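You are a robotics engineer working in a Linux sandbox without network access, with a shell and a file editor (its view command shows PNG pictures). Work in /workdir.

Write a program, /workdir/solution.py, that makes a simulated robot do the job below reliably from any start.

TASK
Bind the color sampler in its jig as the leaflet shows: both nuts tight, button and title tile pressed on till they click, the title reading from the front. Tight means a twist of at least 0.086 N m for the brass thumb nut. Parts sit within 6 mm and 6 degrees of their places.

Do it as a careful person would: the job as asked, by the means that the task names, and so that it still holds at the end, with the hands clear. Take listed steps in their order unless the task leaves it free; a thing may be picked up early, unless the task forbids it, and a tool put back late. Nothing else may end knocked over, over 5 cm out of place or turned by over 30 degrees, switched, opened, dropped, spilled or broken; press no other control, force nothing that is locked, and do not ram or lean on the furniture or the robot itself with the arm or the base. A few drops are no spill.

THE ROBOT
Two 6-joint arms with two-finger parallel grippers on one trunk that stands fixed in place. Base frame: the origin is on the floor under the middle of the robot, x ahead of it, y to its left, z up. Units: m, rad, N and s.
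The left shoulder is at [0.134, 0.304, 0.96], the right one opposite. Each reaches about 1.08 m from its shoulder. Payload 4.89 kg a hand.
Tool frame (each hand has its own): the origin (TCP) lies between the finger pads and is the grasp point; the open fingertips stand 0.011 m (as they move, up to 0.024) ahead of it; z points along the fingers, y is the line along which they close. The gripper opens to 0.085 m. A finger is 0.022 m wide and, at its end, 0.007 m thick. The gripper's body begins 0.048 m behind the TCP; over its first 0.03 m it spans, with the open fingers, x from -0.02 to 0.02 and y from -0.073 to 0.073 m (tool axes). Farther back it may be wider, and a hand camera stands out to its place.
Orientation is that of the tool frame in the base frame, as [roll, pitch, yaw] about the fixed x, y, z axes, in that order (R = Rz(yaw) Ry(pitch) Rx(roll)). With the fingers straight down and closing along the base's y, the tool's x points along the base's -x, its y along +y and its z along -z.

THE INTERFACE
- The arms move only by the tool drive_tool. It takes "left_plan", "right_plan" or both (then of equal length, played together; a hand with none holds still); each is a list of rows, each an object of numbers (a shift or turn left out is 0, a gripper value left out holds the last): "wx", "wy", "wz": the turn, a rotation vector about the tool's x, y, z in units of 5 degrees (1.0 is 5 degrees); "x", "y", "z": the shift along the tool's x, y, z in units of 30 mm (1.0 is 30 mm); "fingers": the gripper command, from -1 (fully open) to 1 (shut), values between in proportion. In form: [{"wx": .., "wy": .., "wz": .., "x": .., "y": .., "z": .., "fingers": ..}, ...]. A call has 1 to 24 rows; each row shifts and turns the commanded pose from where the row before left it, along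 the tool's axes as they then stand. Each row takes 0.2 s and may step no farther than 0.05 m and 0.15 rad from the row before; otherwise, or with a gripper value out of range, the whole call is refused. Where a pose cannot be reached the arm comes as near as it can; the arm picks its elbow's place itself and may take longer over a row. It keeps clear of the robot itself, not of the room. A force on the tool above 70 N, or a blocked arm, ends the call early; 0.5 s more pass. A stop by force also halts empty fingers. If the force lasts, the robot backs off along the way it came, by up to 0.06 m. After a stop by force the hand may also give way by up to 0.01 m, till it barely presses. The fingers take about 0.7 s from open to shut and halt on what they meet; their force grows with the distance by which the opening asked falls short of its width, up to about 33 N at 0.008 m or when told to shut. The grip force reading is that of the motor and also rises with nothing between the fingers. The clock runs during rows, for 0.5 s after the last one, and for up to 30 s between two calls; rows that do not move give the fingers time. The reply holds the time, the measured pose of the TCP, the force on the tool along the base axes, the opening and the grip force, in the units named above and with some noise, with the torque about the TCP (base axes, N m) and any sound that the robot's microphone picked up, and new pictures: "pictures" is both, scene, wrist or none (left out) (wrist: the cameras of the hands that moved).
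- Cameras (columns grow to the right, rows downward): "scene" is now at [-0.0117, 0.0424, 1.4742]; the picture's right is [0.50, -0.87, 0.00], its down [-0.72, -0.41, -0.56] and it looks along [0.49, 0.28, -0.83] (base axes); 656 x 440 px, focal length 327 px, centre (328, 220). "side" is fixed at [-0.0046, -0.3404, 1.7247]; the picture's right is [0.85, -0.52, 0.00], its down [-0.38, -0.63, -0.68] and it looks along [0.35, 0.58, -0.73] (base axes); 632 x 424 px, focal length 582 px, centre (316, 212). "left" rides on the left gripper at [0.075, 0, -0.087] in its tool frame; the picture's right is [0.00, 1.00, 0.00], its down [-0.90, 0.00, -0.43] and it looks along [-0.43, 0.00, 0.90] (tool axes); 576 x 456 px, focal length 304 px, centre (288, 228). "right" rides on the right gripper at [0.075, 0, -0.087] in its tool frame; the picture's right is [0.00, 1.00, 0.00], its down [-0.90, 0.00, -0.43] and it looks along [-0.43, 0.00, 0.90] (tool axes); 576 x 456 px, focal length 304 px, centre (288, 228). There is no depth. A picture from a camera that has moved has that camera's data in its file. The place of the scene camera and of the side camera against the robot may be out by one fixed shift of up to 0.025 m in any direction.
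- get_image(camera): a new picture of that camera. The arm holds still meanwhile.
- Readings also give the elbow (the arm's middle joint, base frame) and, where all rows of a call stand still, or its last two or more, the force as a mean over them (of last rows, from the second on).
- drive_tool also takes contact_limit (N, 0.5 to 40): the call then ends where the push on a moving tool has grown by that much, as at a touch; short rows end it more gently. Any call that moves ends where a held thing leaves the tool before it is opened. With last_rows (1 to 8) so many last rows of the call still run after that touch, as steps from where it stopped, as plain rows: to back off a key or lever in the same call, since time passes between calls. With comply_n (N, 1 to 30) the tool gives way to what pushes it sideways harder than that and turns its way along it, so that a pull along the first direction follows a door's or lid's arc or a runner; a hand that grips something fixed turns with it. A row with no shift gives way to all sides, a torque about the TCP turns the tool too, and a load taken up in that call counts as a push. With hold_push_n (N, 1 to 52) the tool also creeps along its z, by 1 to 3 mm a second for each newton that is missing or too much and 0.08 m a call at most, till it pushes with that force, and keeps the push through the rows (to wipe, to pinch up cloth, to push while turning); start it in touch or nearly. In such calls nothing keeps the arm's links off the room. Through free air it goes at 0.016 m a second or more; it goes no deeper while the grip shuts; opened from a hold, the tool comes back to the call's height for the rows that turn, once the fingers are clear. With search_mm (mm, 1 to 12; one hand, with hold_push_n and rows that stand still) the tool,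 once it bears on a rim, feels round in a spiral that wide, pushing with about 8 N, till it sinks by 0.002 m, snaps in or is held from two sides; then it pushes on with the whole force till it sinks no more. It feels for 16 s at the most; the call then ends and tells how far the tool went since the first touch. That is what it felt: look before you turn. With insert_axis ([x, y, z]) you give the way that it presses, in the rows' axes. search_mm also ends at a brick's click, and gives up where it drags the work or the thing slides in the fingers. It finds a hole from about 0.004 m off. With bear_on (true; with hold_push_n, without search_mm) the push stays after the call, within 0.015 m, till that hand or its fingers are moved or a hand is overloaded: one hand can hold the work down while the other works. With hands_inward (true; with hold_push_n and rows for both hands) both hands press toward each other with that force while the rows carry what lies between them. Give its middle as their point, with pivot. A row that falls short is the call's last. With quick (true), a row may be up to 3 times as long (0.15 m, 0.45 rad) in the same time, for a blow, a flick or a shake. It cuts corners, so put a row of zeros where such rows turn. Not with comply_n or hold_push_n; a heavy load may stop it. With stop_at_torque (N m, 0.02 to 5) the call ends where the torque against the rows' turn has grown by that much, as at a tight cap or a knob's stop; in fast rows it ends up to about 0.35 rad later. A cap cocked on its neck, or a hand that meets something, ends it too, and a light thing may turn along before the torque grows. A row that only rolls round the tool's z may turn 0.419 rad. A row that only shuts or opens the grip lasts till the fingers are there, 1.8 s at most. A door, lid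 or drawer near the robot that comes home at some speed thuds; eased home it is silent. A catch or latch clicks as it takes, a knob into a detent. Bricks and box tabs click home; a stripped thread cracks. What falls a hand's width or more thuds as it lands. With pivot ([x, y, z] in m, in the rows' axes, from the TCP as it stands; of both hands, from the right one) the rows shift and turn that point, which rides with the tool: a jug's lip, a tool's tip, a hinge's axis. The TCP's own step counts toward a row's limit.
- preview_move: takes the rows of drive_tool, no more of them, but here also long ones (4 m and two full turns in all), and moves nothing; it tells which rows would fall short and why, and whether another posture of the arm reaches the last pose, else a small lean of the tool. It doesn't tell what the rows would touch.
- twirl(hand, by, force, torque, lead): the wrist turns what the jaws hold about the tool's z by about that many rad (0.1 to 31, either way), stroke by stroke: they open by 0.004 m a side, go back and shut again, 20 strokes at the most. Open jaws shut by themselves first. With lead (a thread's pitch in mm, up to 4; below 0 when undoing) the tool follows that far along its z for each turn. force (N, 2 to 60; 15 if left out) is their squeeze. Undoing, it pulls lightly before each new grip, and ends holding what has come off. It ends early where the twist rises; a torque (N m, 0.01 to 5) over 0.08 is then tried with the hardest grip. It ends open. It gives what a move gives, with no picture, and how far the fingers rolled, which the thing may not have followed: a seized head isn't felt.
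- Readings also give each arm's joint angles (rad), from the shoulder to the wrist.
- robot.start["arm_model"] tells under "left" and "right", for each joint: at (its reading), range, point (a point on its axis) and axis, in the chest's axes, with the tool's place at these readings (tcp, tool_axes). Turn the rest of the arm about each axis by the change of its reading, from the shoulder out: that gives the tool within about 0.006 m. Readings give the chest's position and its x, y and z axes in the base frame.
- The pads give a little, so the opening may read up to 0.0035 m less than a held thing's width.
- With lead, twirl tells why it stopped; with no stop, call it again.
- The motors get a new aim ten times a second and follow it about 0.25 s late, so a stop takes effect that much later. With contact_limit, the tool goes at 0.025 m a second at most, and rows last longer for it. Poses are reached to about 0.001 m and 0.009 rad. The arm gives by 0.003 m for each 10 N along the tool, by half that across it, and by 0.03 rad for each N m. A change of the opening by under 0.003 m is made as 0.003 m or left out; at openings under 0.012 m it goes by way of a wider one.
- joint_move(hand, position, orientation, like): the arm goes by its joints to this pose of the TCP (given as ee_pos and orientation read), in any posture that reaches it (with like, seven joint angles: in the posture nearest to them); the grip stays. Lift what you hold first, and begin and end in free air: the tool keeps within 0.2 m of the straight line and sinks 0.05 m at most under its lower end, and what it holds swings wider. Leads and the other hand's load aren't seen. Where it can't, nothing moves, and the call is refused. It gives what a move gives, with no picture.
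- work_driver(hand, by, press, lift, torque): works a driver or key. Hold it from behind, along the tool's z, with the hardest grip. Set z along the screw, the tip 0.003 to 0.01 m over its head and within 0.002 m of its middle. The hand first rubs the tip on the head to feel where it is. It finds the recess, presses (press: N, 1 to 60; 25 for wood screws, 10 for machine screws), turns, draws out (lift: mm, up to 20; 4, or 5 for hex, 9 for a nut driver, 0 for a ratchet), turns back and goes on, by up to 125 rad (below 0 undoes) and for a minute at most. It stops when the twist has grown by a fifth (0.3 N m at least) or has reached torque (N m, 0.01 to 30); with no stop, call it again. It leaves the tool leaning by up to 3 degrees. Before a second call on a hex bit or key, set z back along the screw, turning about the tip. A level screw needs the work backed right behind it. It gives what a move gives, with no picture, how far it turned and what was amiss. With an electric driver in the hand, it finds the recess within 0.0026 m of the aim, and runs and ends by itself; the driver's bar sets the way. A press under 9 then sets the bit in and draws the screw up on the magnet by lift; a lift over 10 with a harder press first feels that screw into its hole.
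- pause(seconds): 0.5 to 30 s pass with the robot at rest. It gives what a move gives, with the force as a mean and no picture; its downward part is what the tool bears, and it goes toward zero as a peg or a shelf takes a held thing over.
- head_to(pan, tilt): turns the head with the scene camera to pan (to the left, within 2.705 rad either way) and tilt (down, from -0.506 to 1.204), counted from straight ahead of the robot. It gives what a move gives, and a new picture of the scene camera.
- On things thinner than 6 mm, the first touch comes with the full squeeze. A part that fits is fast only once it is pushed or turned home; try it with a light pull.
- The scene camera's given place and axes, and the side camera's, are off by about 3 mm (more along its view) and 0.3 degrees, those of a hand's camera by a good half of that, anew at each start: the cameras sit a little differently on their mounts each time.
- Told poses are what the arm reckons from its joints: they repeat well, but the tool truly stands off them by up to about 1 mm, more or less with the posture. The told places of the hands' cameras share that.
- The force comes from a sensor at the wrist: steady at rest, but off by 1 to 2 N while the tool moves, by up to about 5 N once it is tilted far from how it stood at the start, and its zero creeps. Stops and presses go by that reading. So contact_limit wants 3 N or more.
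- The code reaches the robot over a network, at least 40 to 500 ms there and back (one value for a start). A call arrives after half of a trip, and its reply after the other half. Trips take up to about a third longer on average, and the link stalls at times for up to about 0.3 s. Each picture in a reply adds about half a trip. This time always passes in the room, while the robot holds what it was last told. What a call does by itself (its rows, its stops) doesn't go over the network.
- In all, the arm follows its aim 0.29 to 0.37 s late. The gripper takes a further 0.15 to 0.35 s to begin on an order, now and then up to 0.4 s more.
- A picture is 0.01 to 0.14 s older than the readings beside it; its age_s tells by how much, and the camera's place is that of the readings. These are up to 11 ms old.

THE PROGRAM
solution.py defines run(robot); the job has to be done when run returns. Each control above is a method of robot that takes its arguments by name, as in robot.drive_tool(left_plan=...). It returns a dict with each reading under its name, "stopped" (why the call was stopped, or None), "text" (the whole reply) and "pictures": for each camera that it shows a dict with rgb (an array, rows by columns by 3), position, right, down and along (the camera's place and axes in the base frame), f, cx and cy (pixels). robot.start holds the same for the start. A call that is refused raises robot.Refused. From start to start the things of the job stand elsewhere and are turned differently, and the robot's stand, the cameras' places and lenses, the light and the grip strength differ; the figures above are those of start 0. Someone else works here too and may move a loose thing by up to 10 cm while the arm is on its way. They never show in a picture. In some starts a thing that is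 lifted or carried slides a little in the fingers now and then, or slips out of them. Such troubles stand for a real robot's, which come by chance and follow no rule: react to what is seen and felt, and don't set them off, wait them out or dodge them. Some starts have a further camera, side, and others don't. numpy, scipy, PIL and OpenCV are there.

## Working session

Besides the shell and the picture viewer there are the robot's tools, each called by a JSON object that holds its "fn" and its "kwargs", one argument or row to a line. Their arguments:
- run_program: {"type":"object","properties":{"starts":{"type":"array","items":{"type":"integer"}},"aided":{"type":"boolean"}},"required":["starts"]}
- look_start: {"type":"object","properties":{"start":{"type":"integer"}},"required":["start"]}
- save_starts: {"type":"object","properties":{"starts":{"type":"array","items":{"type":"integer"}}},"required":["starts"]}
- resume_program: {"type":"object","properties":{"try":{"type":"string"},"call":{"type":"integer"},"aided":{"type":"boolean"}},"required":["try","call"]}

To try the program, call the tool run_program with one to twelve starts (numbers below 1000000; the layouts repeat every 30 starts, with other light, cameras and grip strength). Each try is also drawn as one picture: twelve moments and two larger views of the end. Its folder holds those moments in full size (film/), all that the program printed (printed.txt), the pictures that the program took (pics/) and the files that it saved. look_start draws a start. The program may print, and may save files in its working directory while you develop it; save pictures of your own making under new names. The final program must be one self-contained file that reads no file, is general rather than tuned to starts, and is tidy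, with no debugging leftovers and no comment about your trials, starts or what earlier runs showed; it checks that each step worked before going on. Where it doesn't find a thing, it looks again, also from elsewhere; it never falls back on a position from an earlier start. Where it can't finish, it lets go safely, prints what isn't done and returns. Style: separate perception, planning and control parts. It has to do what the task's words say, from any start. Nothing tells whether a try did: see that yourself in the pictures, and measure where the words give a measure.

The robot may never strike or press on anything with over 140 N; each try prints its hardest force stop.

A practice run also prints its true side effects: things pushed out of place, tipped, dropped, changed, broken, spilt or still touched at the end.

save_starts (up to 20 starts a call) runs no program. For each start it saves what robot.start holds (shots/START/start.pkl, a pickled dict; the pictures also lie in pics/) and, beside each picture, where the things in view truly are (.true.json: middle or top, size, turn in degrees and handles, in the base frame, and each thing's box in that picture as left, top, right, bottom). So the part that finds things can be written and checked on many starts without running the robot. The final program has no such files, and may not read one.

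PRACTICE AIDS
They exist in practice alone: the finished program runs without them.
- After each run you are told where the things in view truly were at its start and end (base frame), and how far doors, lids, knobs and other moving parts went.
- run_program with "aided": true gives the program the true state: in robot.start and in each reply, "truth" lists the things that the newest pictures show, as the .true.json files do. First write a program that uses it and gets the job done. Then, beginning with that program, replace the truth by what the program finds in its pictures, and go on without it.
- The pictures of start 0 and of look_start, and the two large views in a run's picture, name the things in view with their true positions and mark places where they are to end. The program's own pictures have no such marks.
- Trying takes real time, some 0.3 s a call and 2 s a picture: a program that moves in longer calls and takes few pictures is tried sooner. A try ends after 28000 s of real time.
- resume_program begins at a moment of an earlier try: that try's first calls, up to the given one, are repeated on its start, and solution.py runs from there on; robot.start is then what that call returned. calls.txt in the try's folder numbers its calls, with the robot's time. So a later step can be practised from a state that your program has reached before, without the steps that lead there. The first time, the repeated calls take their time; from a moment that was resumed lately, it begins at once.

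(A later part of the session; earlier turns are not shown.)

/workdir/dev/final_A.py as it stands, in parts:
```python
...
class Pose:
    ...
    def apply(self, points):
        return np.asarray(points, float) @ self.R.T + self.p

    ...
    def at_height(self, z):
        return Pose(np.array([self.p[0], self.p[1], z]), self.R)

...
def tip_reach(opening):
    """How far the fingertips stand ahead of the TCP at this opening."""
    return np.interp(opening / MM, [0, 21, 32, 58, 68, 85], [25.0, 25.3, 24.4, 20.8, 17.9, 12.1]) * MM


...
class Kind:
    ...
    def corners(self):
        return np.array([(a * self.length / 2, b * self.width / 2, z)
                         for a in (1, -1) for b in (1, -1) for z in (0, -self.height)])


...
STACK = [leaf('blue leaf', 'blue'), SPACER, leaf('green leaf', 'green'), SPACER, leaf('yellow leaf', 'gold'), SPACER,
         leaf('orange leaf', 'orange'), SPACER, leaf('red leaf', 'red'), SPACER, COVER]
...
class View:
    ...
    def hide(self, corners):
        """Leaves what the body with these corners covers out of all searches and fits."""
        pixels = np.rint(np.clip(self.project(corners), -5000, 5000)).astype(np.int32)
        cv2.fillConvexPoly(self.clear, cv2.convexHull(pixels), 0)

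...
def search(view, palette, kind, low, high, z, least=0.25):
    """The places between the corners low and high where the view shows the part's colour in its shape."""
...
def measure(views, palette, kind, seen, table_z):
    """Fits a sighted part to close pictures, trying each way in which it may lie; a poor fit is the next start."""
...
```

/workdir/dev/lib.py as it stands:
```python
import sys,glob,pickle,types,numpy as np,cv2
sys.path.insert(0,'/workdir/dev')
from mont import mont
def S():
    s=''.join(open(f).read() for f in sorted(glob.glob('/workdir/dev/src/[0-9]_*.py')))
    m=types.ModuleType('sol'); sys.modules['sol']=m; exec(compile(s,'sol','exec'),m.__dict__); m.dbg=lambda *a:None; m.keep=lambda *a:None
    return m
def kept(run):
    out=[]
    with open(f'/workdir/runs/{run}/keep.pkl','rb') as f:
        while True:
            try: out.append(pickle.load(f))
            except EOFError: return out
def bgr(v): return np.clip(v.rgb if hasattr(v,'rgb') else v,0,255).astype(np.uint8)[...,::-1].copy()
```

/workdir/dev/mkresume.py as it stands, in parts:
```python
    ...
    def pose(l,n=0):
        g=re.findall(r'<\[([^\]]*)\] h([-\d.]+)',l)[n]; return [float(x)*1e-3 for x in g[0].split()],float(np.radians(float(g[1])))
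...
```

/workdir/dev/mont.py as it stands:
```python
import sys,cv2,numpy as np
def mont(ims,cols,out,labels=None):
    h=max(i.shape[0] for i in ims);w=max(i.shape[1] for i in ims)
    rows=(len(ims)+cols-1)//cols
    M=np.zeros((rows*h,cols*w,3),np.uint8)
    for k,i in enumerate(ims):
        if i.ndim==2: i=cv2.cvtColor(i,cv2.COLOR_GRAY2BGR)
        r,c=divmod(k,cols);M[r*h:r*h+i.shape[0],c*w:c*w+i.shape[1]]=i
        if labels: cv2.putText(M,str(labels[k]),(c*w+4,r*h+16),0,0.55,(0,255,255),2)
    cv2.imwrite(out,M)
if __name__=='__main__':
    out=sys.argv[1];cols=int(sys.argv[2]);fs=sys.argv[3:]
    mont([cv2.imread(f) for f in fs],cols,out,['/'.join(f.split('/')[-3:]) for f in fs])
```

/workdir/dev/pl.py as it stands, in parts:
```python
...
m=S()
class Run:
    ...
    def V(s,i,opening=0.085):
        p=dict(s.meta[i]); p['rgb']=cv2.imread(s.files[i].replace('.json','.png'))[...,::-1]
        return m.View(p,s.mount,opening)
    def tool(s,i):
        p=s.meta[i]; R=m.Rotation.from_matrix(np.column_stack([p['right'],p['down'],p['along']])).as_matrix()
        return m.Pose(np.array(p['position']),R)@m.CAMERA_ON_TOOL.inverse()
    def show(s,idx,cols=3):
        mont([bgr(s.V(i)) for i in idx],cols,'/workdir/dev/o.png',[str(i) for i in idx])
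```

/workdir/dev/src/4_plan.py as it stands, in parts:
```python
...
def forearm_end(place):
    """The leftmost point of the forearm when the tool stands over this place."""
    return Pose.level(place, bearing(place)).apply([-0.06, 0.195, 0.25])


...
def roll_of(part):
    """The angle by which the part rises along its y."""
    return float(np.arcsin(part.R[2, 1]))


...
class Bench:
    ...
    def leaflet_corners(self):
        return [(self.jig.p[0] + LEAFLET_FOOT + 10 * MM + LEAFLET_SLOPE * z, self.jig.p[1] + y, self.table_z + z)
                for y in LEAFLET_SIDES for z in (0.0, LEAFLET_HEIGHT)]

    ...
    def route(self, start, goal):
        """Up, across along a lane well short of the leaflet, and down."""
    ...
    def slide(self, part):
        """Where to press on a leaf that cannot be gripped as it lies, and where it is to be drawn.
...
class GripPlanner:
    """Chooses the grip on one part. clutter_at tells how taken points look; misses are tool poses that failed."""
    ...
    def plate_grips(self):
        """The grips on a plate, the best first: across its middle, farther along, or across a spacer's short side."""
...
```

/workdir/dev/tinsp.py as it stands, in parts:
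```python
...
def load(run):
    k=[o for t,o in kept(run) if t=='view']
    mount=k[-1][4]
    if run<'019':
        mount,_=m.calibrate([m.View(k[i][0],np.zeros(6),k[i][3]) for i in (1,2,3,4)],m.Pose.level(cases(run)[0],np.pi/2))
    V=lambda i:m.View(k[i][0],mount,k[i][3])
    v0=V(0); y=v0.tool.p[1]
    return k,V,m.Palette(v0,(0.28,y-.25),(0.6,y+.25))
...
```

```bash
cd /workdir; sed -n 300,620p dev/src/6_job.py; cat dev/pl.py; cat dev/ed.py
```

```text
        """Takes a plate with a plain grip. One that leans or is hemmed in is first laid down better."""
        laid_down = False
        for steep in (0.32, 0.37, 0.28, 0.37, 0.32):
            part, view = self.locate(kind)
            planner = self.planner(kind, part, view)
            grip = self.reachable(kind, [planner.across()] if laid_down and not leans(part) else planner.plate_grips())
            if kind.long and (abs(roll_of(part)) > steep or grip.cost > 7 and self.bench.beside_jig(part)):
                place, laid_down = self.draw(kind, part), False
            elif grip.plain:
                self.take(kind, part, grip)
                if kind.long and self.vacancy is None and self.bench.racked(part):
                    self.vacancy = part
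                return
            else:
                place, laid_down = self.vacancy or (self.bench.slide(part)[1] if leans(part) else part), True
                self.take(kind, part, grip)
                self.lay_down(place)
            self.trail = [place, part]
        raise Setback(f'the {kind.name} could not be laid flat')

    def pick_small(self, kind):
        """Takes a small part with the most upright grip that the arm can reach."""
        part, view = self.locate(kind)
        grips = map(self.planner(kind, part, view).small_grip, (0.0, MOST_PITCH / 2, MOST_PITCH))
        self.take(kind, part, self.reachable(kind, grips))

    def pick(self, kind):
        (self.pick_plate if kind.plate else self.pick_small)(kind)
        self.rise()

    def tip_over(self, kind, part, grip):
        """Takes a nut and lets it go on free ground, with the hand pitched so far that it falls a quarter turn."""
        hand = self.hand
        if not self.overviews:
            self.survey()
        place = self.bench.free_place(lambda ground: sum(clutter(v, self.palette, ground) for v in self.overviews))
        self.misses.append(grip.pose)
        hand.set_opening(grip.opening)
        self.go(grip.pose.shifted(UP * 20 * MM))
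        hand.settle(np.zeros(3), grip.pose.p, 1 * MM)
        self.close_on(kind, grip)
        load = Load(kind, grip.width, hand.pose.inverse() @ part, hand.pose)
        if not hand.move(hand.aim.shifted(UP * 15 * MM), step=4 * MM, contact_limit=8):
            hand.set_opening(grip.opening)
            raise Setback('the nut does not lift freely')
        self.load = load
        self.rise()
        self.go(pitched(place.shifted(UP * 20 * MM), RIGHTING_PITCH, NUT.width))
        self.sink(25 * MM)
        self.release()
        self.rise()
        self.trail, self.misses = [Pose.level(place.p, place.heading)], []

    def pick_nut(self):
        """Takes a nut; where none is found standing, one that lies on its side is stood up first."""
        try:
            self.pick(NUT)
        except Missing:
            part, view = self.locate_fallen_nut()
            grip = self.planner(FALLEN_NUT, part, view).small_grip(0.0)
            self.tip_over(FALLEN_NUT, part, self.reachable(FALLEN_NUT, [grip]))
            self.pick(NUT)

    def watch_load(self):
        """Measures the part in the fingers anew; tells how far it had moved."""
        load = self.load
        fit = measure_held(self.hand.look(holding=True), load.kind, load.held)
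        dbg('WATCH', fit)  #DBG
        if fit.support < 0.45:
            raise Setback(f'the {load.kind.name} cannot be made out in the fingers')
        moved = np.linalg.norm(fit.pose.apply(load.kind.corners()) - load.held.apply(load.kind.corners()), axis=1).max()
        load.held = fit.pose
        return moved

    def underside(self, along=0.0):
        """The point of the held part's underside that is to meet its place, in the tool's frame."""
        return self.load.held.apply([along, 0, -self.load.kind.height])

    def height_over(self, z, along=0.0):
        return self.hand.pose.apply(self.underside(along))[2] - z

    def hover(self, goal, along=0.0):
        """Brings the held part to the goal, looking at how it sits in the fingers before and after."""
        load, hand = self.load, self.hand

        def tool():
            return goal @ load.held.inverse()

        if np.linalg.norm((hand.pose.p - tool().p)[:2]) > 10 * MM:
            self.go(tool().at_height(max(self.bench.travel_z, tool().p[2] + 8 * MM)))
        else:
            self.move(hand.aim.at_height(tool().p[2] + 5 * MM), step=8 * MM)
        self.watch_load()
        for _ in range(3):
            self.ease(tool())
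            hand.settle(self.underside(along), goal.apply([along, 0, -load.kind.height]))
            self.check_load()
            if self.watch_load() < 0.6 * MM:
                return

    def lower(self, z, beyond, limit, along=0.0):
        """Lowers the held part below z, by beyond at most, circling where it catches; tells whether it got there."""
        for radius in (0.8, 1.2, 1.6, 1.0, None):
            self.sink(self.height_over(z - beyond, along), limit)
            dbg('GAP', self.height_over(z, along) * 1e3)  #DBG
            if radius and self.height_over(z, along) > 0:
                self.hand.circle(radius * MM, 3)
                self.check_load()
                self.watch_load()
            else:
                return self.height_over(z, along) <= 0

    def put_back(self):
        """Sets the part in the fingers down where it was taken."""
        self.rise()
        self.go(self.load.origin.shifted(UP * 15 * MM))
        self.sink(15 * MM, 4)
        self.release()

    # ---------------------------------------------------------------- fitting

    def thread(self, seat):
        """Lowers the held plate over the posts to its seat and lets it go."""
        kind, tips, floor = self.load.kind, self.bench.post_tip(0)[2], seat.p[2] - PLATE
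        along = kind.hole_along
        for _ in range(3):
            self.hover(seat.at_height(tips + PLATE + 3 * MM), along)
            if self.lower(tips - 3.5 * MM, 1.5 * MM, 3, along):
                self.lower(floor + GRIP_DEPTH + 1.5 * MM, 1.2 * MM, 4 if kind.long else 6, along)
            if self.height_over(floor, along) < GRIP_DEPTH + 4 * MM:
                self.sink(self.height_over(floor, along) - 0.8 * MM)
                dbg('FLOOR', self.height_over(floor, along) * 1e3)  #DBG
                self.release()
                self.rise()
                return
        raise Setback(f'the {kind.name} did not go over the posts')

    def tamp(self, kind, part):
        """Works a plate that hangs on the posts down them, with the fingertips between the posts."""
        self.touch(part.apply([kind.hole_along, 0, 0]), part.heading + np.pi / 2, 6 * MM)
        self.hand.circle(1 * MM, 5)
        self.rise()

    def stack(self, kind, level, tries):
        seat = self.bench.seat(kind, level)

        def proud(part):
            return part.apply([kind.hole_along, 0, 0])[2] - seat.p[2]

        placed = self.on_posts(kind, seat) if tries else None
        if not placed:
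            self.pick(kind)
            self.thread(seat)
            placed = self.on_posts(kind, seat)
        if placed and proud(placed) > 2 * MM:
            self.tamp(kind, placed)
            placed = self.on_posts(kind, seat)
        if not placed or proud(placed) > 2.3 * MM:
            raise Setback(f'the {kind.name} is not down on the stack')
        if kind.long:
            self.cover, self.bench.top_leaf_z = placed, seat.p[2]
        self.fitted.append((kind, placed))

    def nut_seat(self, side):
        return Pose.level(self.bench.post_tip(side), self.bench.jig.heading).at_height(self.cover.p[2] + NUT.height)

    def start_nut(self, side):
        """Sets the held nut on the post's tip."""
        tip = self.bench.post_tip(side)[2]
        for _ in range(3):
            self.hover(self.nut_seat(side).at_height(tip + NUT.height + 3 * MM))
            if self.lower(tip - 3 * MM, 3 * MM, 3):
                self.release()
                return
        raise Setback('the nut did not go on the post')

    def tighten(self, side):
        """Turns the nut on the post until the twist has risen; tells whether it did."""
        hand, seat = self.hand, self.nut_seat(side)
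        grip = tool_pose(seat.p + UP * (tip_reach(NUT.width) - 5 * MM), seat.heading)
        for _ in range(5):
            hand.set_opening(NUT.width + 12 * MM)
            if np.linalg.norm(hand.pose.p - grip.p) > 15 * MM:
                self.go(grip.shifted(UP * 15 * MM))
            self.ease(grip)
            hand.settle(np.zeros(3), grip.p, 0.4 * MM)
            tight = hand.twirl(TIGHT_TORQUE)
            if tight:
                break
        hand.set_opening(NUT.width + 12 * MM)
        self.rise()
        return tight

    def retighten(self, side, tries):
        if not self.tighten(side):
            raise Setback('the nut does not get tight')

    def take_off(self, seat):
        """Lays a nut that only spins on its side, facing so that it is then stood up the other way."""
        tips = tool_pose(seat.p - UP * 6 * MM, seat.heading)
        self.tip_over(NUT, seat, Grip(pitched(tips, -MOST_PITCH, NUT.width), NUT.width, NUT.width + 12 * MM))

    def screw_on(self, side, tries):
        seat = self.nut_seat(side)
        if not (tries and self.seen_at(NUT, seat)):
            self.pick_nut()
            self.start_nut(side)
        tight = self.tighten(side)
        placed = self.seen_at(NUT, seat)
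        if placed and not tight:
            self.take_off(seat)
            raise Setback('the nut does not take the thread this way up')
        if placed is None or placed.p[2] - seat.p[2] > 2.5 * MM:
            raise Setback('the nut is not down on the cover')
        self.fitted.append((NUT, placed))

    def press(self):
        """Pushes harder and harder until the click is heard."""
        for force in (6, 12, 18, 24, 30, 36):
            if self.hand.clicked:
                break
            self.hand.push(force)
        return self.hand.clicked

    def set_on(self, seat):
        """Lowers the held trim onto its catch, presses it if the hand stands upright, and lets it go."""
        bottom = seat.p[2] - self.load.kind.height
        for _ in range(3):
            self.hover(seat.shifted(UP * (STUD_HEIGHT + 3 * MM)))
            if self.lower(bottom + 3 * MM, 3 * MM, 4):
                if self.hand.pose.lean < LEVEL_ENOUGH:
                    self.press()
                self.release()
                self.rise()
                return
        raise Setback(f'the {self.load.kind.name} did not find its catch')

    def press_on(self, kind, along, tries):
        hand = self.hand
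        hand.clicked &= tries > 0
        self.cover = self.seen_at(COVER, self.cover) or self.cover
        seat = Pose.level(self.cover.apply([along, 0, TRIM_RISE + kind.height]), self.cover.heading)
        if seat.R[0, 1] > 0:
            seat = end_for_end(seat)
        placed = self.seen_at(kind, seat) if tries else None
        if not hand.clicked and (not placed or tries % 2 == 0):
            self.pick(kind)
            self.set_on(seat)
            placed = self.seen_at(kind, seat)
        if placed and not hand.clicked:
            self.touch(placed.p, self.cover.heading, 8 * MM)
            if not self.press():
                hand.circle(1 * MM, 8)
                self.press()
            self.rise()
            placed = self.seen_at(kind, seat)
        if not (placed and hand.clicked):
            raise Setback(f'the {kind.name} has not clicked into its place')
        self.fitted.append((kind, placed))

    # ---------------------------------------------------------------- the whole job

    def steps(self):
        yield 'find the jig', lambda tries: self.find_jig()
        for level, kind in enumerate(STACK):
            yield f'stack the {kind.name}', partial(self.stack, kind, level)
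        for side, name in ((1, 'first'), (-1, 'second')):
            yield f'screw on the {name} nut', partial(self.screw_on, side)
        yield 'make sure of the first nut', partial(self.retighten, 1)
        yield 'press on the button', partial(self.press_on, BUTTON, STUD_ALONG)
        yield 'press on the title tile', partial(self.press_on, TILE, 0.0)

    def recover(self):
        """Empties the hand and lifts it; whatever was seen before may have moved."""
        self.overviews = []
        try:
            if self.load:
                self.put_back()
        except Setback as setback:
            print(f'While putting a part back: {setback}.')
        if self.load:
            self.sink(0.1, 4)
            self.release()
        if self.hand.opening < 5 * MM:
            self.hand.set_opening(20 * MM)
        self.hand.move(self.hand.aim.at_height(max(self.hand.pose.p[2], TABLE_Z + 0.1)), step=12 * MM)

    def attempt(self, name, step):
        self.trail, self.misses = [], []
        for tries in range(MOST_TRIES):
            if tries and self.hand.time > PATIENCE:
                break
            dbg('=====', name, tries)  #DBG
            try:
                step(tries)
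                return True
            except Setback as setback:
                print(f'Trying to {name}: {setback}.')
                dbg('SETBACK', name, setback, 't', self.hand.time)  #DBG
                self.recover()
        return False

    def withdraw(self):
        if self.bench:
            self.hand.move(*self.bench.route(self.hand.aim, self.bench.surveys(0)[0]))


def run(robot):
    binder = Binder(robot)
    steps = list(binder.steps())
    steps = globals().get('ONLY', lambda b, s: s)(binder, steps)  #DBG
    while steps and binder.attempt(*steps[0]):
        steps.pop(0)
    binder.withdraw()
    print('Not done: ' + '; '.join(name for name, _ in steps) if steps else 'The sampler is bound.')
import sys,json,glob; sys.path.insert(0,'/workdir/dev')
from lib import *
m=S()
class Run:
    def __init__(s,run):
        s.files=sorted(f for f in glob.glob(f'/workdir/runs/{run}/pics/*_left.json') if '/000_' not in f)
        s.files.sort(key=lambda f:int(f.split('/')[-1].split('_')[0]))
        s.meta=[json.load(open(f)) for f in s.files]; s.mount=np.zeros(6)
        s.t=[float(l.split()[1]) for l in open(f'/workdir/runs/{run}/calls.txt') if 'get_image' in l]
        v0=s.V(0); y=v0.tool.p[1]; s.pal=m.Palette(v0,(0.28,y-.25),(0.6,y+.25))
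        j=m.search(v0,s.pal,m.JIG,(0.3,y-.25),(0.65,y+.25),m.TABLE_Z+.008,0.55)[0].pose.at_height(.7525)
        views=[s.V(i) for i in range(1,6)]
        s.mount,fit=m.calibrate(views,j)
        s.jig=max(fit.pose,m.end_for_end(fit.pose),key=lambda p:m.post_evidence(views,s.pal,p)); s.bench=m.Bench(s.jig)
    def V(s,i,opening=0.085):
        p=dict(s.meta[i]); p['rgb']=cv2.imread(s.files[i].replace('.json','.png'))[...,::-1]
        return m.View(p,s.mount,opening)
    def tool(s,i):
        p=s.meta[i]; R=m.Rotation.from_matrix(np.column_stack([p['right'],p['down'],p['along']])).as_matrix()
        return m.Pose(np.array(p['position']),R)@m.CAMERA_ON_TOOL.inverse()
    def show(s,idx,cols=3):
        mont([bgr(s.V(i)) for i in idx],cols,'/workdir/dev/o.png',[str(i) for i in idx])
def sub(f,a,b,n=1):
    s=open(f).read(); assert s.count(a)>=1,(f,a); assert n==0 or s.count(a)==n,(f,a,s.count(a)); open(f,'w').write(s.replace(a,b))
M,E,F,P,H,J=['/workdir/dev/src/'+n for n in ('1_model.py','2_see.py','3_find.py','4_plan.py','5_hand.py','6_job.py')]
```

```bash
cd /workdir; ls runs | tail -15; cat runs/033_start178/printed.txt; echo ----; cat runs/033_start162/printed.txt; echo; ls runs/033_start178; grep -n "" runs/033_start178/calls.txt | awk '$2>540 && $2<610' | cut -c1-220
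```

```text
030_start121
031_start120
032_start110
033_start151
033_start155
033_start156
033_start157
033_start160
033_start162
033_start164
033_start166
033_start167
033_start170
033_start177
033_start178
Trying to stack the red leaf: the arm fell short (stopped in row 4 (left hand): the arm was blocked; the commanded pose is now the measured one).
Trying to screw on the second nut: the nut slipped out of the fingers.
The sampler is bound.
----
Trying to stack the red leaf: the arm fell short (stopped in row 4 (left hand): the arm was blocked; the commanded pose is now the measured one).
Trying to stack the spacer: the spacer is not down on the stack.
Trying to stack the spacer: the spacer is not down on the stack.
Trying to stack the spacer: the spacer is not down on the stack.
Trying to stack the spacer: the spacer is not down on the stack.
Trying to stack the spacer: the spacer is not down on the stack.
Trying to stack the spacer: the spacer is not down on the stack.
Trying to stack the spacer: the spacer is not down on the stack.
The sampler is bound.

calls.txt
film
film.png
pics
printed.txt
solution.py
297:297 540.7 s drive_tool
298:298 540.7 s get_image
299:299 543.1 s drive_tool
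300:300 543.1 s get_image
301:301 550.5 s drive_tool
302:302 550.6 s get_image
303:303 552.3 s drive_tool
304:304 552.4 s get_image
305:305 553.6 s preview_move
306:306 555.9 s drive_tool
307:307 557.8 s drive_tool
308:308 561.5 s drive_tool
309:309 561.6 s get_image
310:310 566.3 s drive_tool
311:311 568.0 s drive_tool
312:312 569.9 s drive_tool
313:313 572.0 s drive_tool
314:314 573.8 s drive_tool
315:315 576.5 s drive_tool
316:316 579.2 s drive_tool
317:317 582.9 s drive_tool
318:318 586.5 s drive_tool
319:319 588.6 s drive_tool
320:320 591.1 s drive_tool
321:321 592.7 s drive_tool
322:322 592.7 s get_image
323:323 594.8 s drive_tool
324:324 594.9 s get_image
325:325 596.4 s preview_move
326:326 598.1 s drive_tool
327:327 600.1 s drive_tool
328:328 604.2 s drive_tool
329:329 604.2 s get_image
330:330 606.6 s drive_tool
331:331 608.7 s drive_tool
```

```bash
cd /workdir; cat dev/tcream.py; cat dev/lib.py | head -60
```

```text
from pl import *
import os
rows=[]
for d in sorted(glob.glob('/workdir/runs/033_*')):
    r=Run(os.path.basename(d)); out=[]; wood=[]
    for i in range(9,len(r.meta)-1):
        t,u=r.tool(i),r.tool(i+1)
        if abs(u.p[0]-.36)<.012 and abs(u.p[2]-.837)<.003 and abs(u.p[1]-r.jig.p[1])<.14 and abs(np.linalg.norm(t.p-u.p)-.06)<.004 and abs(u.heading-np.pi/2)<.3 and len(out)<5:
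            v=r.V(i); F=m.colour_features(v)-r.pal.cast
            g=m.Pose.level([u.p[0],u.p[1],.7565],u.heading).apply(m.grid((-.006,-.011),(.006,.011),.001,0))
            out.append(np.r_[np.median(m.chart(v,F,g)[0].reshape(-1,3),0),m.chart(v,r.pal.share(v,'cream'),g)[0].mean()])
    v=r.V(1); F=m.colour_features(v)-r.pal.cast
    w=np.median(m.chart(v,F,r.jig.apply(m.grid((.088,-.03),(.105,.03),.002,-.004)))[0].reshape(-1,3),0)
    o=np.array(out); print(d[-3:],'r',o[:,0].round(2),'b',o[:,1].round(2),'L',o[:,2].round(1),'share',o[:,3].round(2),'wood',w.round(2))
import sys,glob,pickle,types,numpy as np,cv2
sys.path.insert(0,'/workdir/dev')
from mont import mont
def S():
    s=''.join(open(f).read() for f in sorted(glob.glob('/workdir/dev/src/[0-9]_*.py')))
    m=types.ModuleType('sol'); sys.modules['sol']=m; exec(compile(s,'sol','exec'),m.__dict__); m.dbg=lambda *a:None; m.keep=lambda *a:None
    return m
def kept(run):
    out=[]
    with open(f'/workdir/runs/{run}/keep.pkl','rb') as f:
        while True:
            try: out.append(pickle.load(f))
            except EOFError: return out
def bgr(v): return np.clip(v.rgb if hasattr(v,'rgb') else v,0,255).astype(np.uint8)[...,::-1].copy()
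```

```bash
cd /workdir/dev; cat > /tmp/a.py <<'E'
from pl import *
r=Run('033_start178'); print(r.jig)
for i in range(77,86): print(i,r.t[i],r.tool(i))
r.show([79,80,81,82,83,84])
E
cp /tmp/a.py ta.py; python3 ta.py
```

```text
<[489.76 315.59 752.5 ] h89.99 lean[0. 0.]>
77 540.7 <[379.94 185.64 999.97] h179.97 lean[ -0.17 -11.37]>
78 543.1 <[380.17  -4.11 999.21] h-179.95 lean[ -0.05 -11.39]>
79 550.6 <[585.49 626.09 837.86] h96.09 lean[ 0.11 -0.02]>
80 552.4 <[546.61 621.51 836.75] h96.09 lean[ 0.12 -0.04]>
81 561.6 <[593.6  624.75 792.28] h96.96 lean[1.76 5.87]>
82 592.7 <[467.8  606.2  836.43] h86.77 lean[ 0.12 -0.08]>
83 594.9 <[427.88 607.93 836.81] h86.78 lean[ 0.14 -0.06]>
84 604.2 <[468.12 605.71 781.03] h86.78 lean[ 0.13 -0.09]>
85 621.1 <[489.94 315.64 836.32] h90.10 lean[ 0.29 -0.08]>
```

View /workdir/dev/o.png

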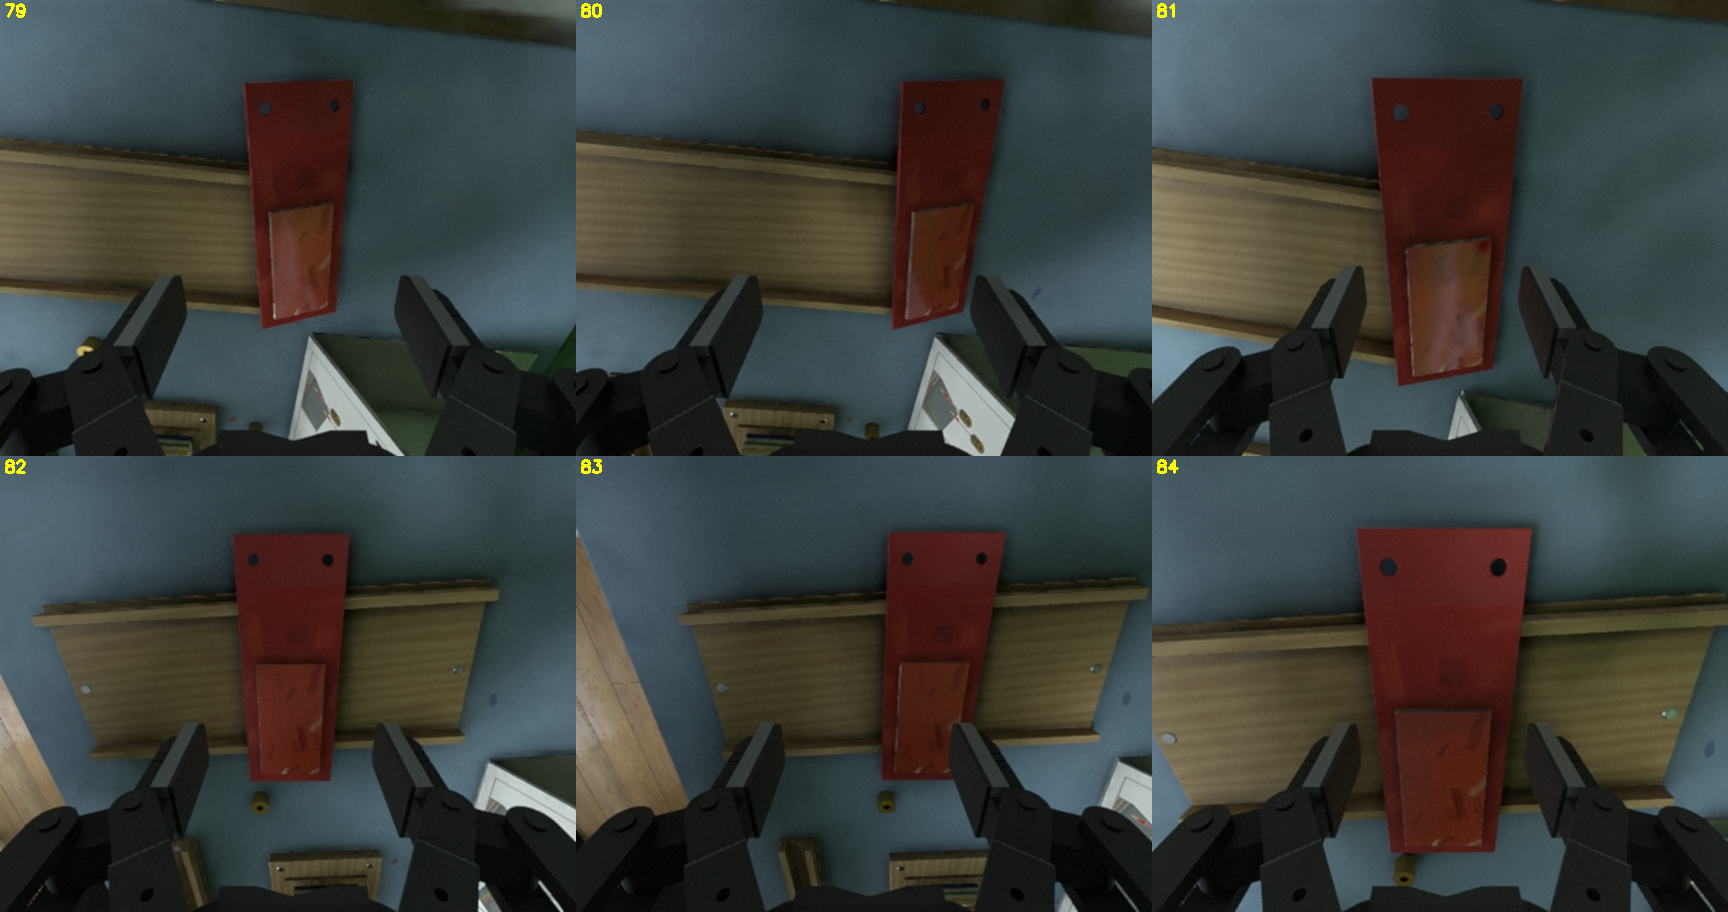

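```bash
cd /workdir/dev; cat > ta.py <<'E'
from pl import *
r=Run('033_start178'); print(r.jig)
for i in range(70,80): print(i,r.t[i],r.tool(i))
r.show([71,72,73,74,75,76])
r=Run('033_start162'); print(r.jig)
for i in range(68,90): print(i,r.t[i],r.tool(i))
E
python3 ta.py; awk '$2>490 && $2<545' ../runs/033_start178/calls.txt
```

```text
<[489.76 315.59 752.5 ] h89.99 lean[0. 0.]>
70 512.6 <[545.65 619.38 837.26] h95.89 lean[ 0.06 -0.24]>
71 522.1 <[490.21 317.01 837.99] h90.04 lean[ 0.01 -0.04]>
72 523.9 <[449.62 315.64 836.76] h90.03 lean[ 0.03 -0.06]>
73 526.0 <[489.85 316.53 836.78] h90.05 lean[ 0.02 -0.06]>
74 528.0 <[450.23 316.15 837.26] h90.05 lean[ 0.03 -0.04]>
75 535.5 <[ 379.1   635.51 1000.43] h179.93 lean[ -0.21 -11.34]>
76 537.9 <[378.55 445.41 999.79] h179.97 lean[ -0.11 -11.38]>
77 540.7 <[379.94 185.64 999.97] h179.97 lean[ -0.17 -11.37]>
78 543.1 <[380.17  -4.11 999.21] h-179.95 lean[ -0.05 -11.39]>
79 550.6 <[585.49 626.09 837.86] h96.09 lean[ 0.11 -0.02]>
<[489.71 313.53 752.5 ] h89.96 lean[0. 0.]>
68 523.0 <[489.62 381.13 816.35] h90.06 lean[ 0.35 -0.63]>
69 535.5 <[489.15 321.05 836.34] h89.59 lean[-0.03 -0.12]>
70 537.5 <[490.45 381.6  837.1 ] h89.59 lean[-0.   -0.12]>
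71 543.6 <[591.5  611.51 836.08] h83.78 lean[0.18 0.04]>
72 545.7 <[552.09 615.71 837.18] h83.79 lean[0.18 0.07]>
73 555.2 <[489.94 313.87 837.6 ] h89.89 lean[-0.15  0.22]>
74 557.1 <[450.08 313.8  836.78] h89.86 lean[-0.13  0.22]>
75 559.1 <[489.33 313.52 836.96] h89.89 lean[-0.12  0.21]>
76 561.0 <[450.02 313.29 836.78] h89.89 lean[-0.14  0.23]>
77 568.6 <[379.19 633.53 999.64] h-179.95 lean[ -0.32 -11.41]>
78 571.1 <[379.48 443.72 999.94] h-179.91 lean[ -0.14 -11.41]>
79 574.0 <[ 379.63  182.88 1000.  ] h-179.91 lean[ -0.17 -11.45]>
80 576.4 <[ 379.5    -6.24 1001.35] h-179.91 lean[ -0.18 -11.41]>
81 583.9 <[591.55 614.01 835.6 ] h84.00 lean[-0.07  0.07]>
82 586.0 <[552.1  618.19 836.32] h83.99 lean[-0.08  0.1 ]>
83 595.3 <[600.59 613.96 788.38] h83.58 lean[-1.43  5.83]>
84 627.0 <[503.85 598.19 836.81] h97.43 lean[-0.02  0.1 ]>
85 629.1 <[464.42 593.19 836.92] h97.42 lean[-0.03  0.11]>
86 638.2 <[503.25 598.49 782.62] h97.43 lean[-0.03  0.1 ]>
87 655.3 <[490.27 313.46 837.08] h90.04 lean[-0.36  0.05]>
88 658.0 <[490.09 314.18 817.15] h90.03 lean[-0.34  0.04]>
89 669.8 <[489.68 313.   836.43] h90.05 lean[-0.33  0.06]>
265 491.6 s drive_tool
266 491.7 s get_image
267 493.6 s drive_tool
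268 496.3 s drive_tool
269 497.8 s drive_tool
270 500.1 s drive_tool
271 502.2 s drive_tool
272 503.9 s drive_tool
273 503.9 s get_image
274 505.9 s drive_tool
275 505.9 s get_image
276 510.6 s drive_tool
277 510.6 s get_image
278 512.5 s drive_tool
279 512.6 s get_image
280 513.7 s preview_move
281 515.8 s drive_tool
282 517.1 s drive_tool
283 518.6 s drive_tool
284 522.1 s drive_tool
285 522.1 s get_image
286 523.9 s drive_tool
287 523.9 s get_image
288 526.0 s drive_tool
289 526.0 s get_image
290 528.0 s drive_tool
291 528.0 s get_image
292 531.6 s drive_tool
293 535.5 s drive_tool
294 535.5 s get_image
295 537.9 s drive_tool
296 537.9 s get_image
297 540.7 s drive_tool
298 540.7 s get_image
299 543.1 s drive_tool
300 543.1 s get_image
```

View /workdir/dev/o.png

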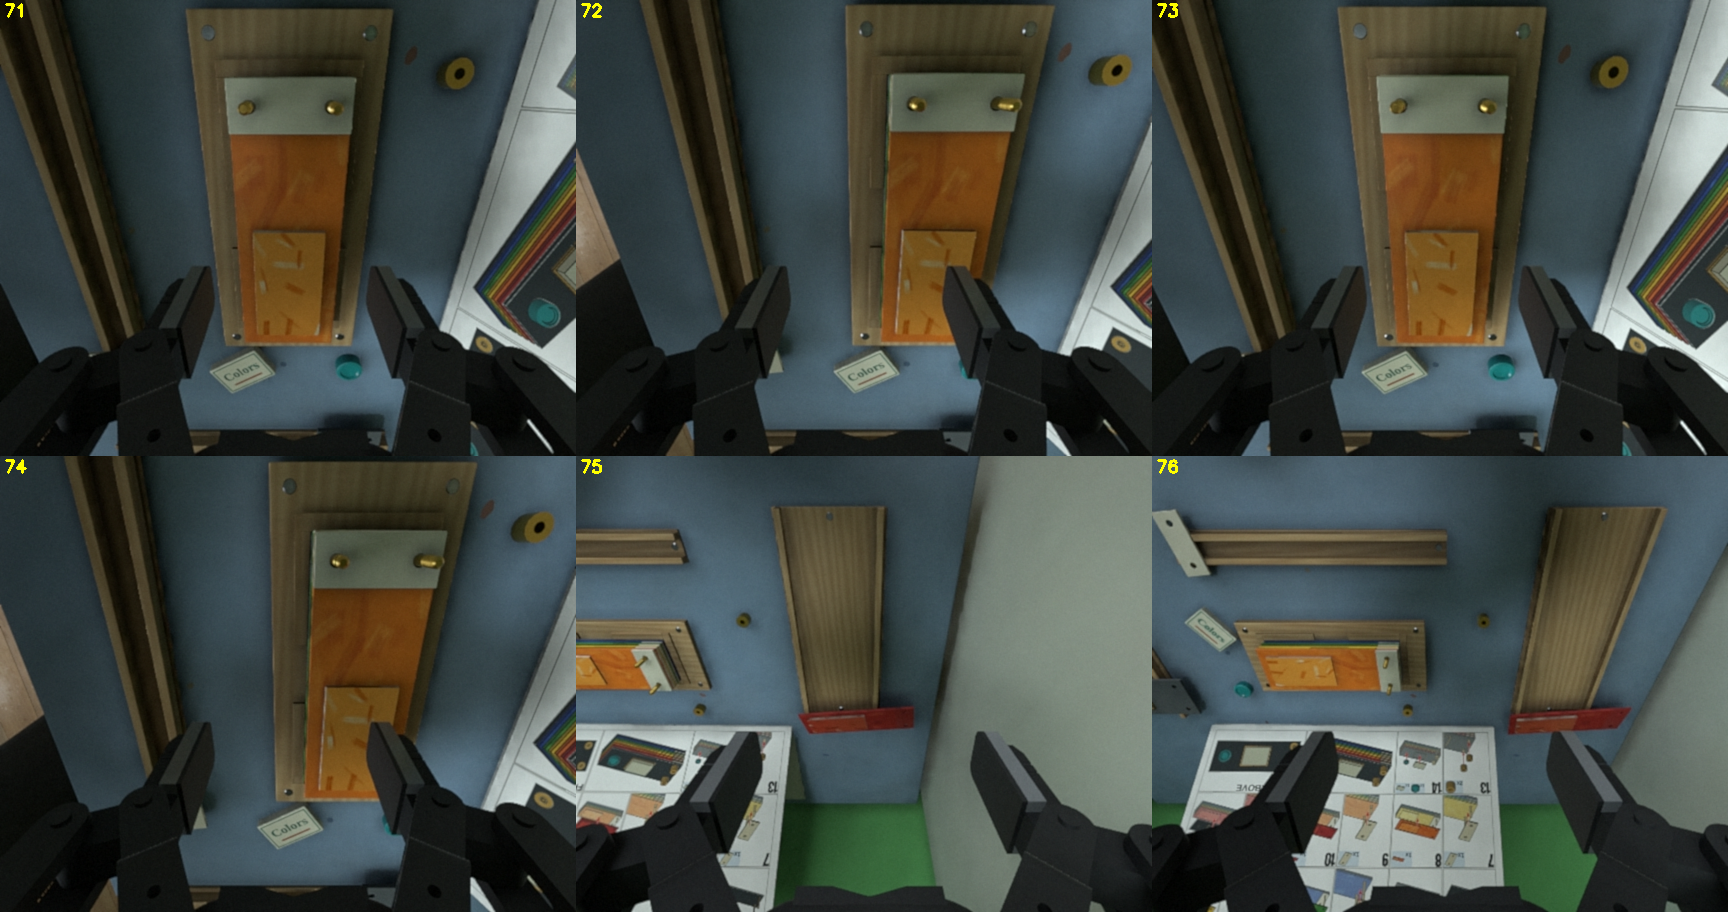

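```bash
cd /workdir/dev; cat > ta.py <<'E'
from pl import *
from functools import partial
for run,pairs in (('033_start178',((69,70),(79,80))),('033_start162',((71,72),(81,82)))):
    r=Run(run); kind=m.STACK[8]; b=r.bench
    for i,j in pairs:
        vs=[r.V(i),r.V(j)]
        for v in vs: v.hide(b.leaflet_corners())
        p=r.tool(i).at_height(b.racked_z)
        s=m.search(vs[0],r.pal,kind,p.p-.035,p.p+.035,p.p[2],.15)
        fit=m.measure(vs,r.pal,kind,s[0].pose,b.table_z); part=fit.pose
        pl=m.GripPlanner(b,kind,part,partial(m.clutter,vs[0],r.pal),[])
        g=pl.plate_grips()[0]
        print(run,i,fit,'roll',round(m.roll_of(part),3),g, 'forearm',m.forearm_end(g.pose.p),'wall',b.jig.p[1]+.45)
        print('  from',r.tool(j),' slide',b.slide(part))
        top=part.apply(kind.corners())[:,2].max()
        print('  route',b.route(r.tool(j),g.pose.at_height(top+m.tip_reach(g.opening)+.008)))
E
python3 ta.py; grep -l "blocked" ../runs/*/log.txt ../runs/*/printed.txt | head -30
```

```text
033_start178 69 Fit(pose=<[592.56 624.35 753.98] h97.21 lean[ 0.02 17.51]>, support=0.9547895425990496, count=302) roll 0.303 Grip(pose=<[589.04 657.83 763.36] h96.98 lean[1.47 5.96]>, width=np.float64(0.057413886351515016), opening=np.float64(0.06541388635151502), plain=False, cost=np.float64(9.332654460731098)) forearm [0.4226 0.7758 1.0134] wall 0.7655888634971622
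  from <[545.65 619.38 837.26] h95.89 lean[ 0.06 -0.24]>  slide (<[572.49 621.83 758.97] h97.21 lean[0. 0.]>, <[550.65 619.04 757.  ] h97.21 lean[0. 0.]>)
  route [<[545.65 619.38 837.5 ] h95.89 lean[ 0.06 -0.24]>, <[589.04 657.83 837.5 ] h96.98 lean[1.47 5.96]>, <[589.04 657.83 792.34] h96.98 lean[1.47 5.96]>]
033_start178 79 Fit(pose=<[592.77 624.21 753.93] h97.26 lean[ 0.07 17.59]>, support=0.9867889184659372, count=308) roll 0.304 Grip(pose=<[589.22 657.68 763.31] h97.02 lean[1.54 5.97]>, width=np.float64(0.05740168342356837), opening=np.float64(0.06540168342356836), plain=False, cost=np.float64(9.363724718441944)) forearm [0.4228 0.7757 1.0133] wall 0.7655888634971622
  from <[546.61 621.51 836.75] h96.09 lean[ 0.12 -0.04]>  slide (<[572.83 621.69 758.88] h97.26 lean[0. 0.]>, <[551.06 618.9  757.  ] h97.26 lean[0. 0.]>)
  route [<[546.61 621.51 837.5 ] h96.09 lean[ 0.12 -0.04]>, <[589.22 657.68 837.5 ] h97.02 lean[1.54 5.97]>, <[589.22 657.68 792.43] h97.02 lean[1.54 5.97]>]
033_start162 71 Fit(pose=<[600.14 613.09 752.4 ] h83.52 lean[ 0.09 15.88]>, support=0.9781387181738367, count=304) roll 0.276 Grip(pose=<[604.49 647.06 762.98] h83.67 lean[-1.04  5.89]>, width=np.float64(0.05763213818065059), opening=np.float64(0.06563213818065058), plain=False, cost=np.float64(9.73695250732278)) forearm [0.4418 0.7702 1.013 ] wall 0.7635255410816904
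  from <[552.09 615.71 837.18] h83.79 lean[0.18 0.07]>  slide (<[577.12 615.7  758.12] h83.52 lean[0. 0.]>, <[553.83 618.35 757.  ] h83.52 lean[0. 0.]>)
  route [<[552.09 615.71 837.5 ] h83.79 lean[0.18 0.07]>, <[604.49 647.06 837.5 ] h83.67 lean[-1.04  5.89]>, <[604.49 647.06 789.22] h83.67 lean[-1.04  5.89]>]
033_start162 81 Fit(pose=<[600.28 612.98 752.04] h83.47 lean[-0.14 15.71]>, support=0.9634666902175514, count=303) roll 0.272 Grip(pose=<[604.66 646.98 763.13] h83.64 lean[-1.26  5.91]>, width=np.float64(0.05765684247381728), opening=np.float64(0.06565684247381728), plain=False, cost=np.float64(10.074487966571873)) forearm [0.442  0.7702 1.0131] wall 0.7635255410816904
  from <[552.1  618.19 836.32] h83.99 lean[-0.08  0.1 ]>  slide (<[576.85 615.66 757.86] h83.47 lean[0. 0.]>, <[553.36 618.35 757.  ] h83.47 lean[0. 0.]>)
  route [<[552.1  618.19 837.5 ] h83.99 lean[-0.08  0.1 ]>, <[604.66 646.98 837.5 ] h83.64 lean[-1.26  5.91]>, <[604.66 646.98 789.07] h83.64 lean[-1.26  5.91]>]
../runs/025_start119/log.txt
../runs/029_start121/log.txt
../runs/025_start119/printed.txt
../runs/029_start121/printed.txt
../runs/033_start162/printed.txt
../runs/033_start178/printed.txt
```

```bash
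cd /workdir; for r in 025_start119 029_start121; do grep -m1 "^JIG" runs/$r/log.txt | cut -c1-260; grep -B4 -m2 "arm was blocked" runs/$r/log.txt | cut -c1-260; echo; done; python3 - <<'E'
import pickle,numpy as np
np.set_printoptions(precision=4,suppress=True,linewidth=170)
import glob
s=pickle.load(open(sorted(glob.glob('/workdir/shots/*/start.pkl'))[0],'rb'))
print(s['arm_model']['left'])
E
```

```text
JIG <[490. 313. 748.] h90.00 lean[0. 0.]> 0.897486686706543 mount [ 0.132   0.6295  0.7172  0.3513  0.0575 -0.2126] Fit(pose=<[490.42 314.37 751.93] h89.93 lean[0. 0.]>, support=0.9596775376264715, count=1333) posts 0.793547511100769
    t1619.8 <[453.43 159.19 835.92] h18.68 lean[-0.25  0.1 ]> F [-0.5, -0.2, 0.4] [0.0, -0.01, -0.02] w 0.0853 0.0 
  view 257
INSPECT spacer 0.43 Fit(pose=<[458.12 147.83 766.4 ] h-3.00 lean[49.04 -3.4 ]>, support=0.579538554948391, count=151) False
  drive n20 <[644.05 652.14 836.93] h90.00 lean[ 0. -0.]> 
    t1625.7 <[553.93 650.29 835.52] h90.18 lean[-0.52  0.2 ]> F [-0.1, -0.4, 0.4] [0.03, 0.03, 0.01] w 0.0853 0.0 stopped in row 17 (left hand): the arm was blocked; the commanded pose is now the measured one the left forearm leant on something, up to 45 N sto
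SETBACK stack the spacer the arm fell short (stopped in row 17 (left hand): the arm was blocked; the commanded pose is now the measured one) t 1625.7

    t1771.0 <[388.85 404.83 767.98] h170.91 lean[-0.27 -0.36]> F [-0.7, -0.6, -0.5] [0.04, -0.12, 0.0] w 0.0132 22.0  stops so far: 1, the hardest at 70 N
  drive n9 <[388.85 404.83 836.61] h171.00 lean[ 0. -0.]> 
    t1773.5 <[388.75 404.83 836.48] h170.91 lean[-0.27 -0.36]> F [-0.3, -0.2, -0.8] [-0.02, -0.06, -0.01] w 0.0132 21.5  stops so far: 1, the hardest at 70 N
  drive n22 <[478.94 123.76 836.61] h90.00 lean[57. -0.]> 
    t1779.0 <[476.85 143.13 839.18] h91.60 lean[56.02 -0.16]> F [0.2, -1.0, 0.6] [-0.14, 0.04, 0.0] w 0.0132 22.1 stopped in row 21 (left hand): the arm was blocked (hand on something outside); the commanded pose is now the measured one the left wrist leant on
SETBACK screw on the second nut the arm fell short (stopped in row 21 (left hand): the arm was blocked (hand on something outside); the commanded pose is now the measured one) t 1779.0

{'at': [-0.56636, -0.01658, 0.0, 1.93697, 1.92056, 1.57097, -0.56549], 'range': [[-2.96706, 2.96706], [-1.65806, 1.95477], [0.0, 0.0], [0.03491, 2.86234], [-1.15192, 4.76475], [-2.96706, 2.96706], [-3.05433, 3.05433]], 'point': [[0.06, 0.42, 0.0], [0.1341, 0.3035, 0.0], [0.1341, 0.3035, 0.0], [0.0578, 0.4103, 0.4249], [0.3686, 0.6079, 0.2907], [0.4367, 0.5008, 0.2907], [0.5211, 0.5544, 0.1907]], 'axis': [[0.0, 0.0, -1.0], [-0.5366, 0.8439, 0.0], [0.0, 0.0, 0.0], [-0.5366, 0.8439, 0.0], [0.5366, -0.8439, 0.0], [0.8439, 0.5366, 0.0002], [0.0, -0.0003, 1.0]], 'slides': [False, False, False, False, False, False, False], 'tcp': [0.5211, 0.5545, 0.0486], 'tool_axes': [[-1.0, -0.0009, 0.0], [-0.0009, 1.0, 0.0003], [0.0, 0.0003, -1.0]]}
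```

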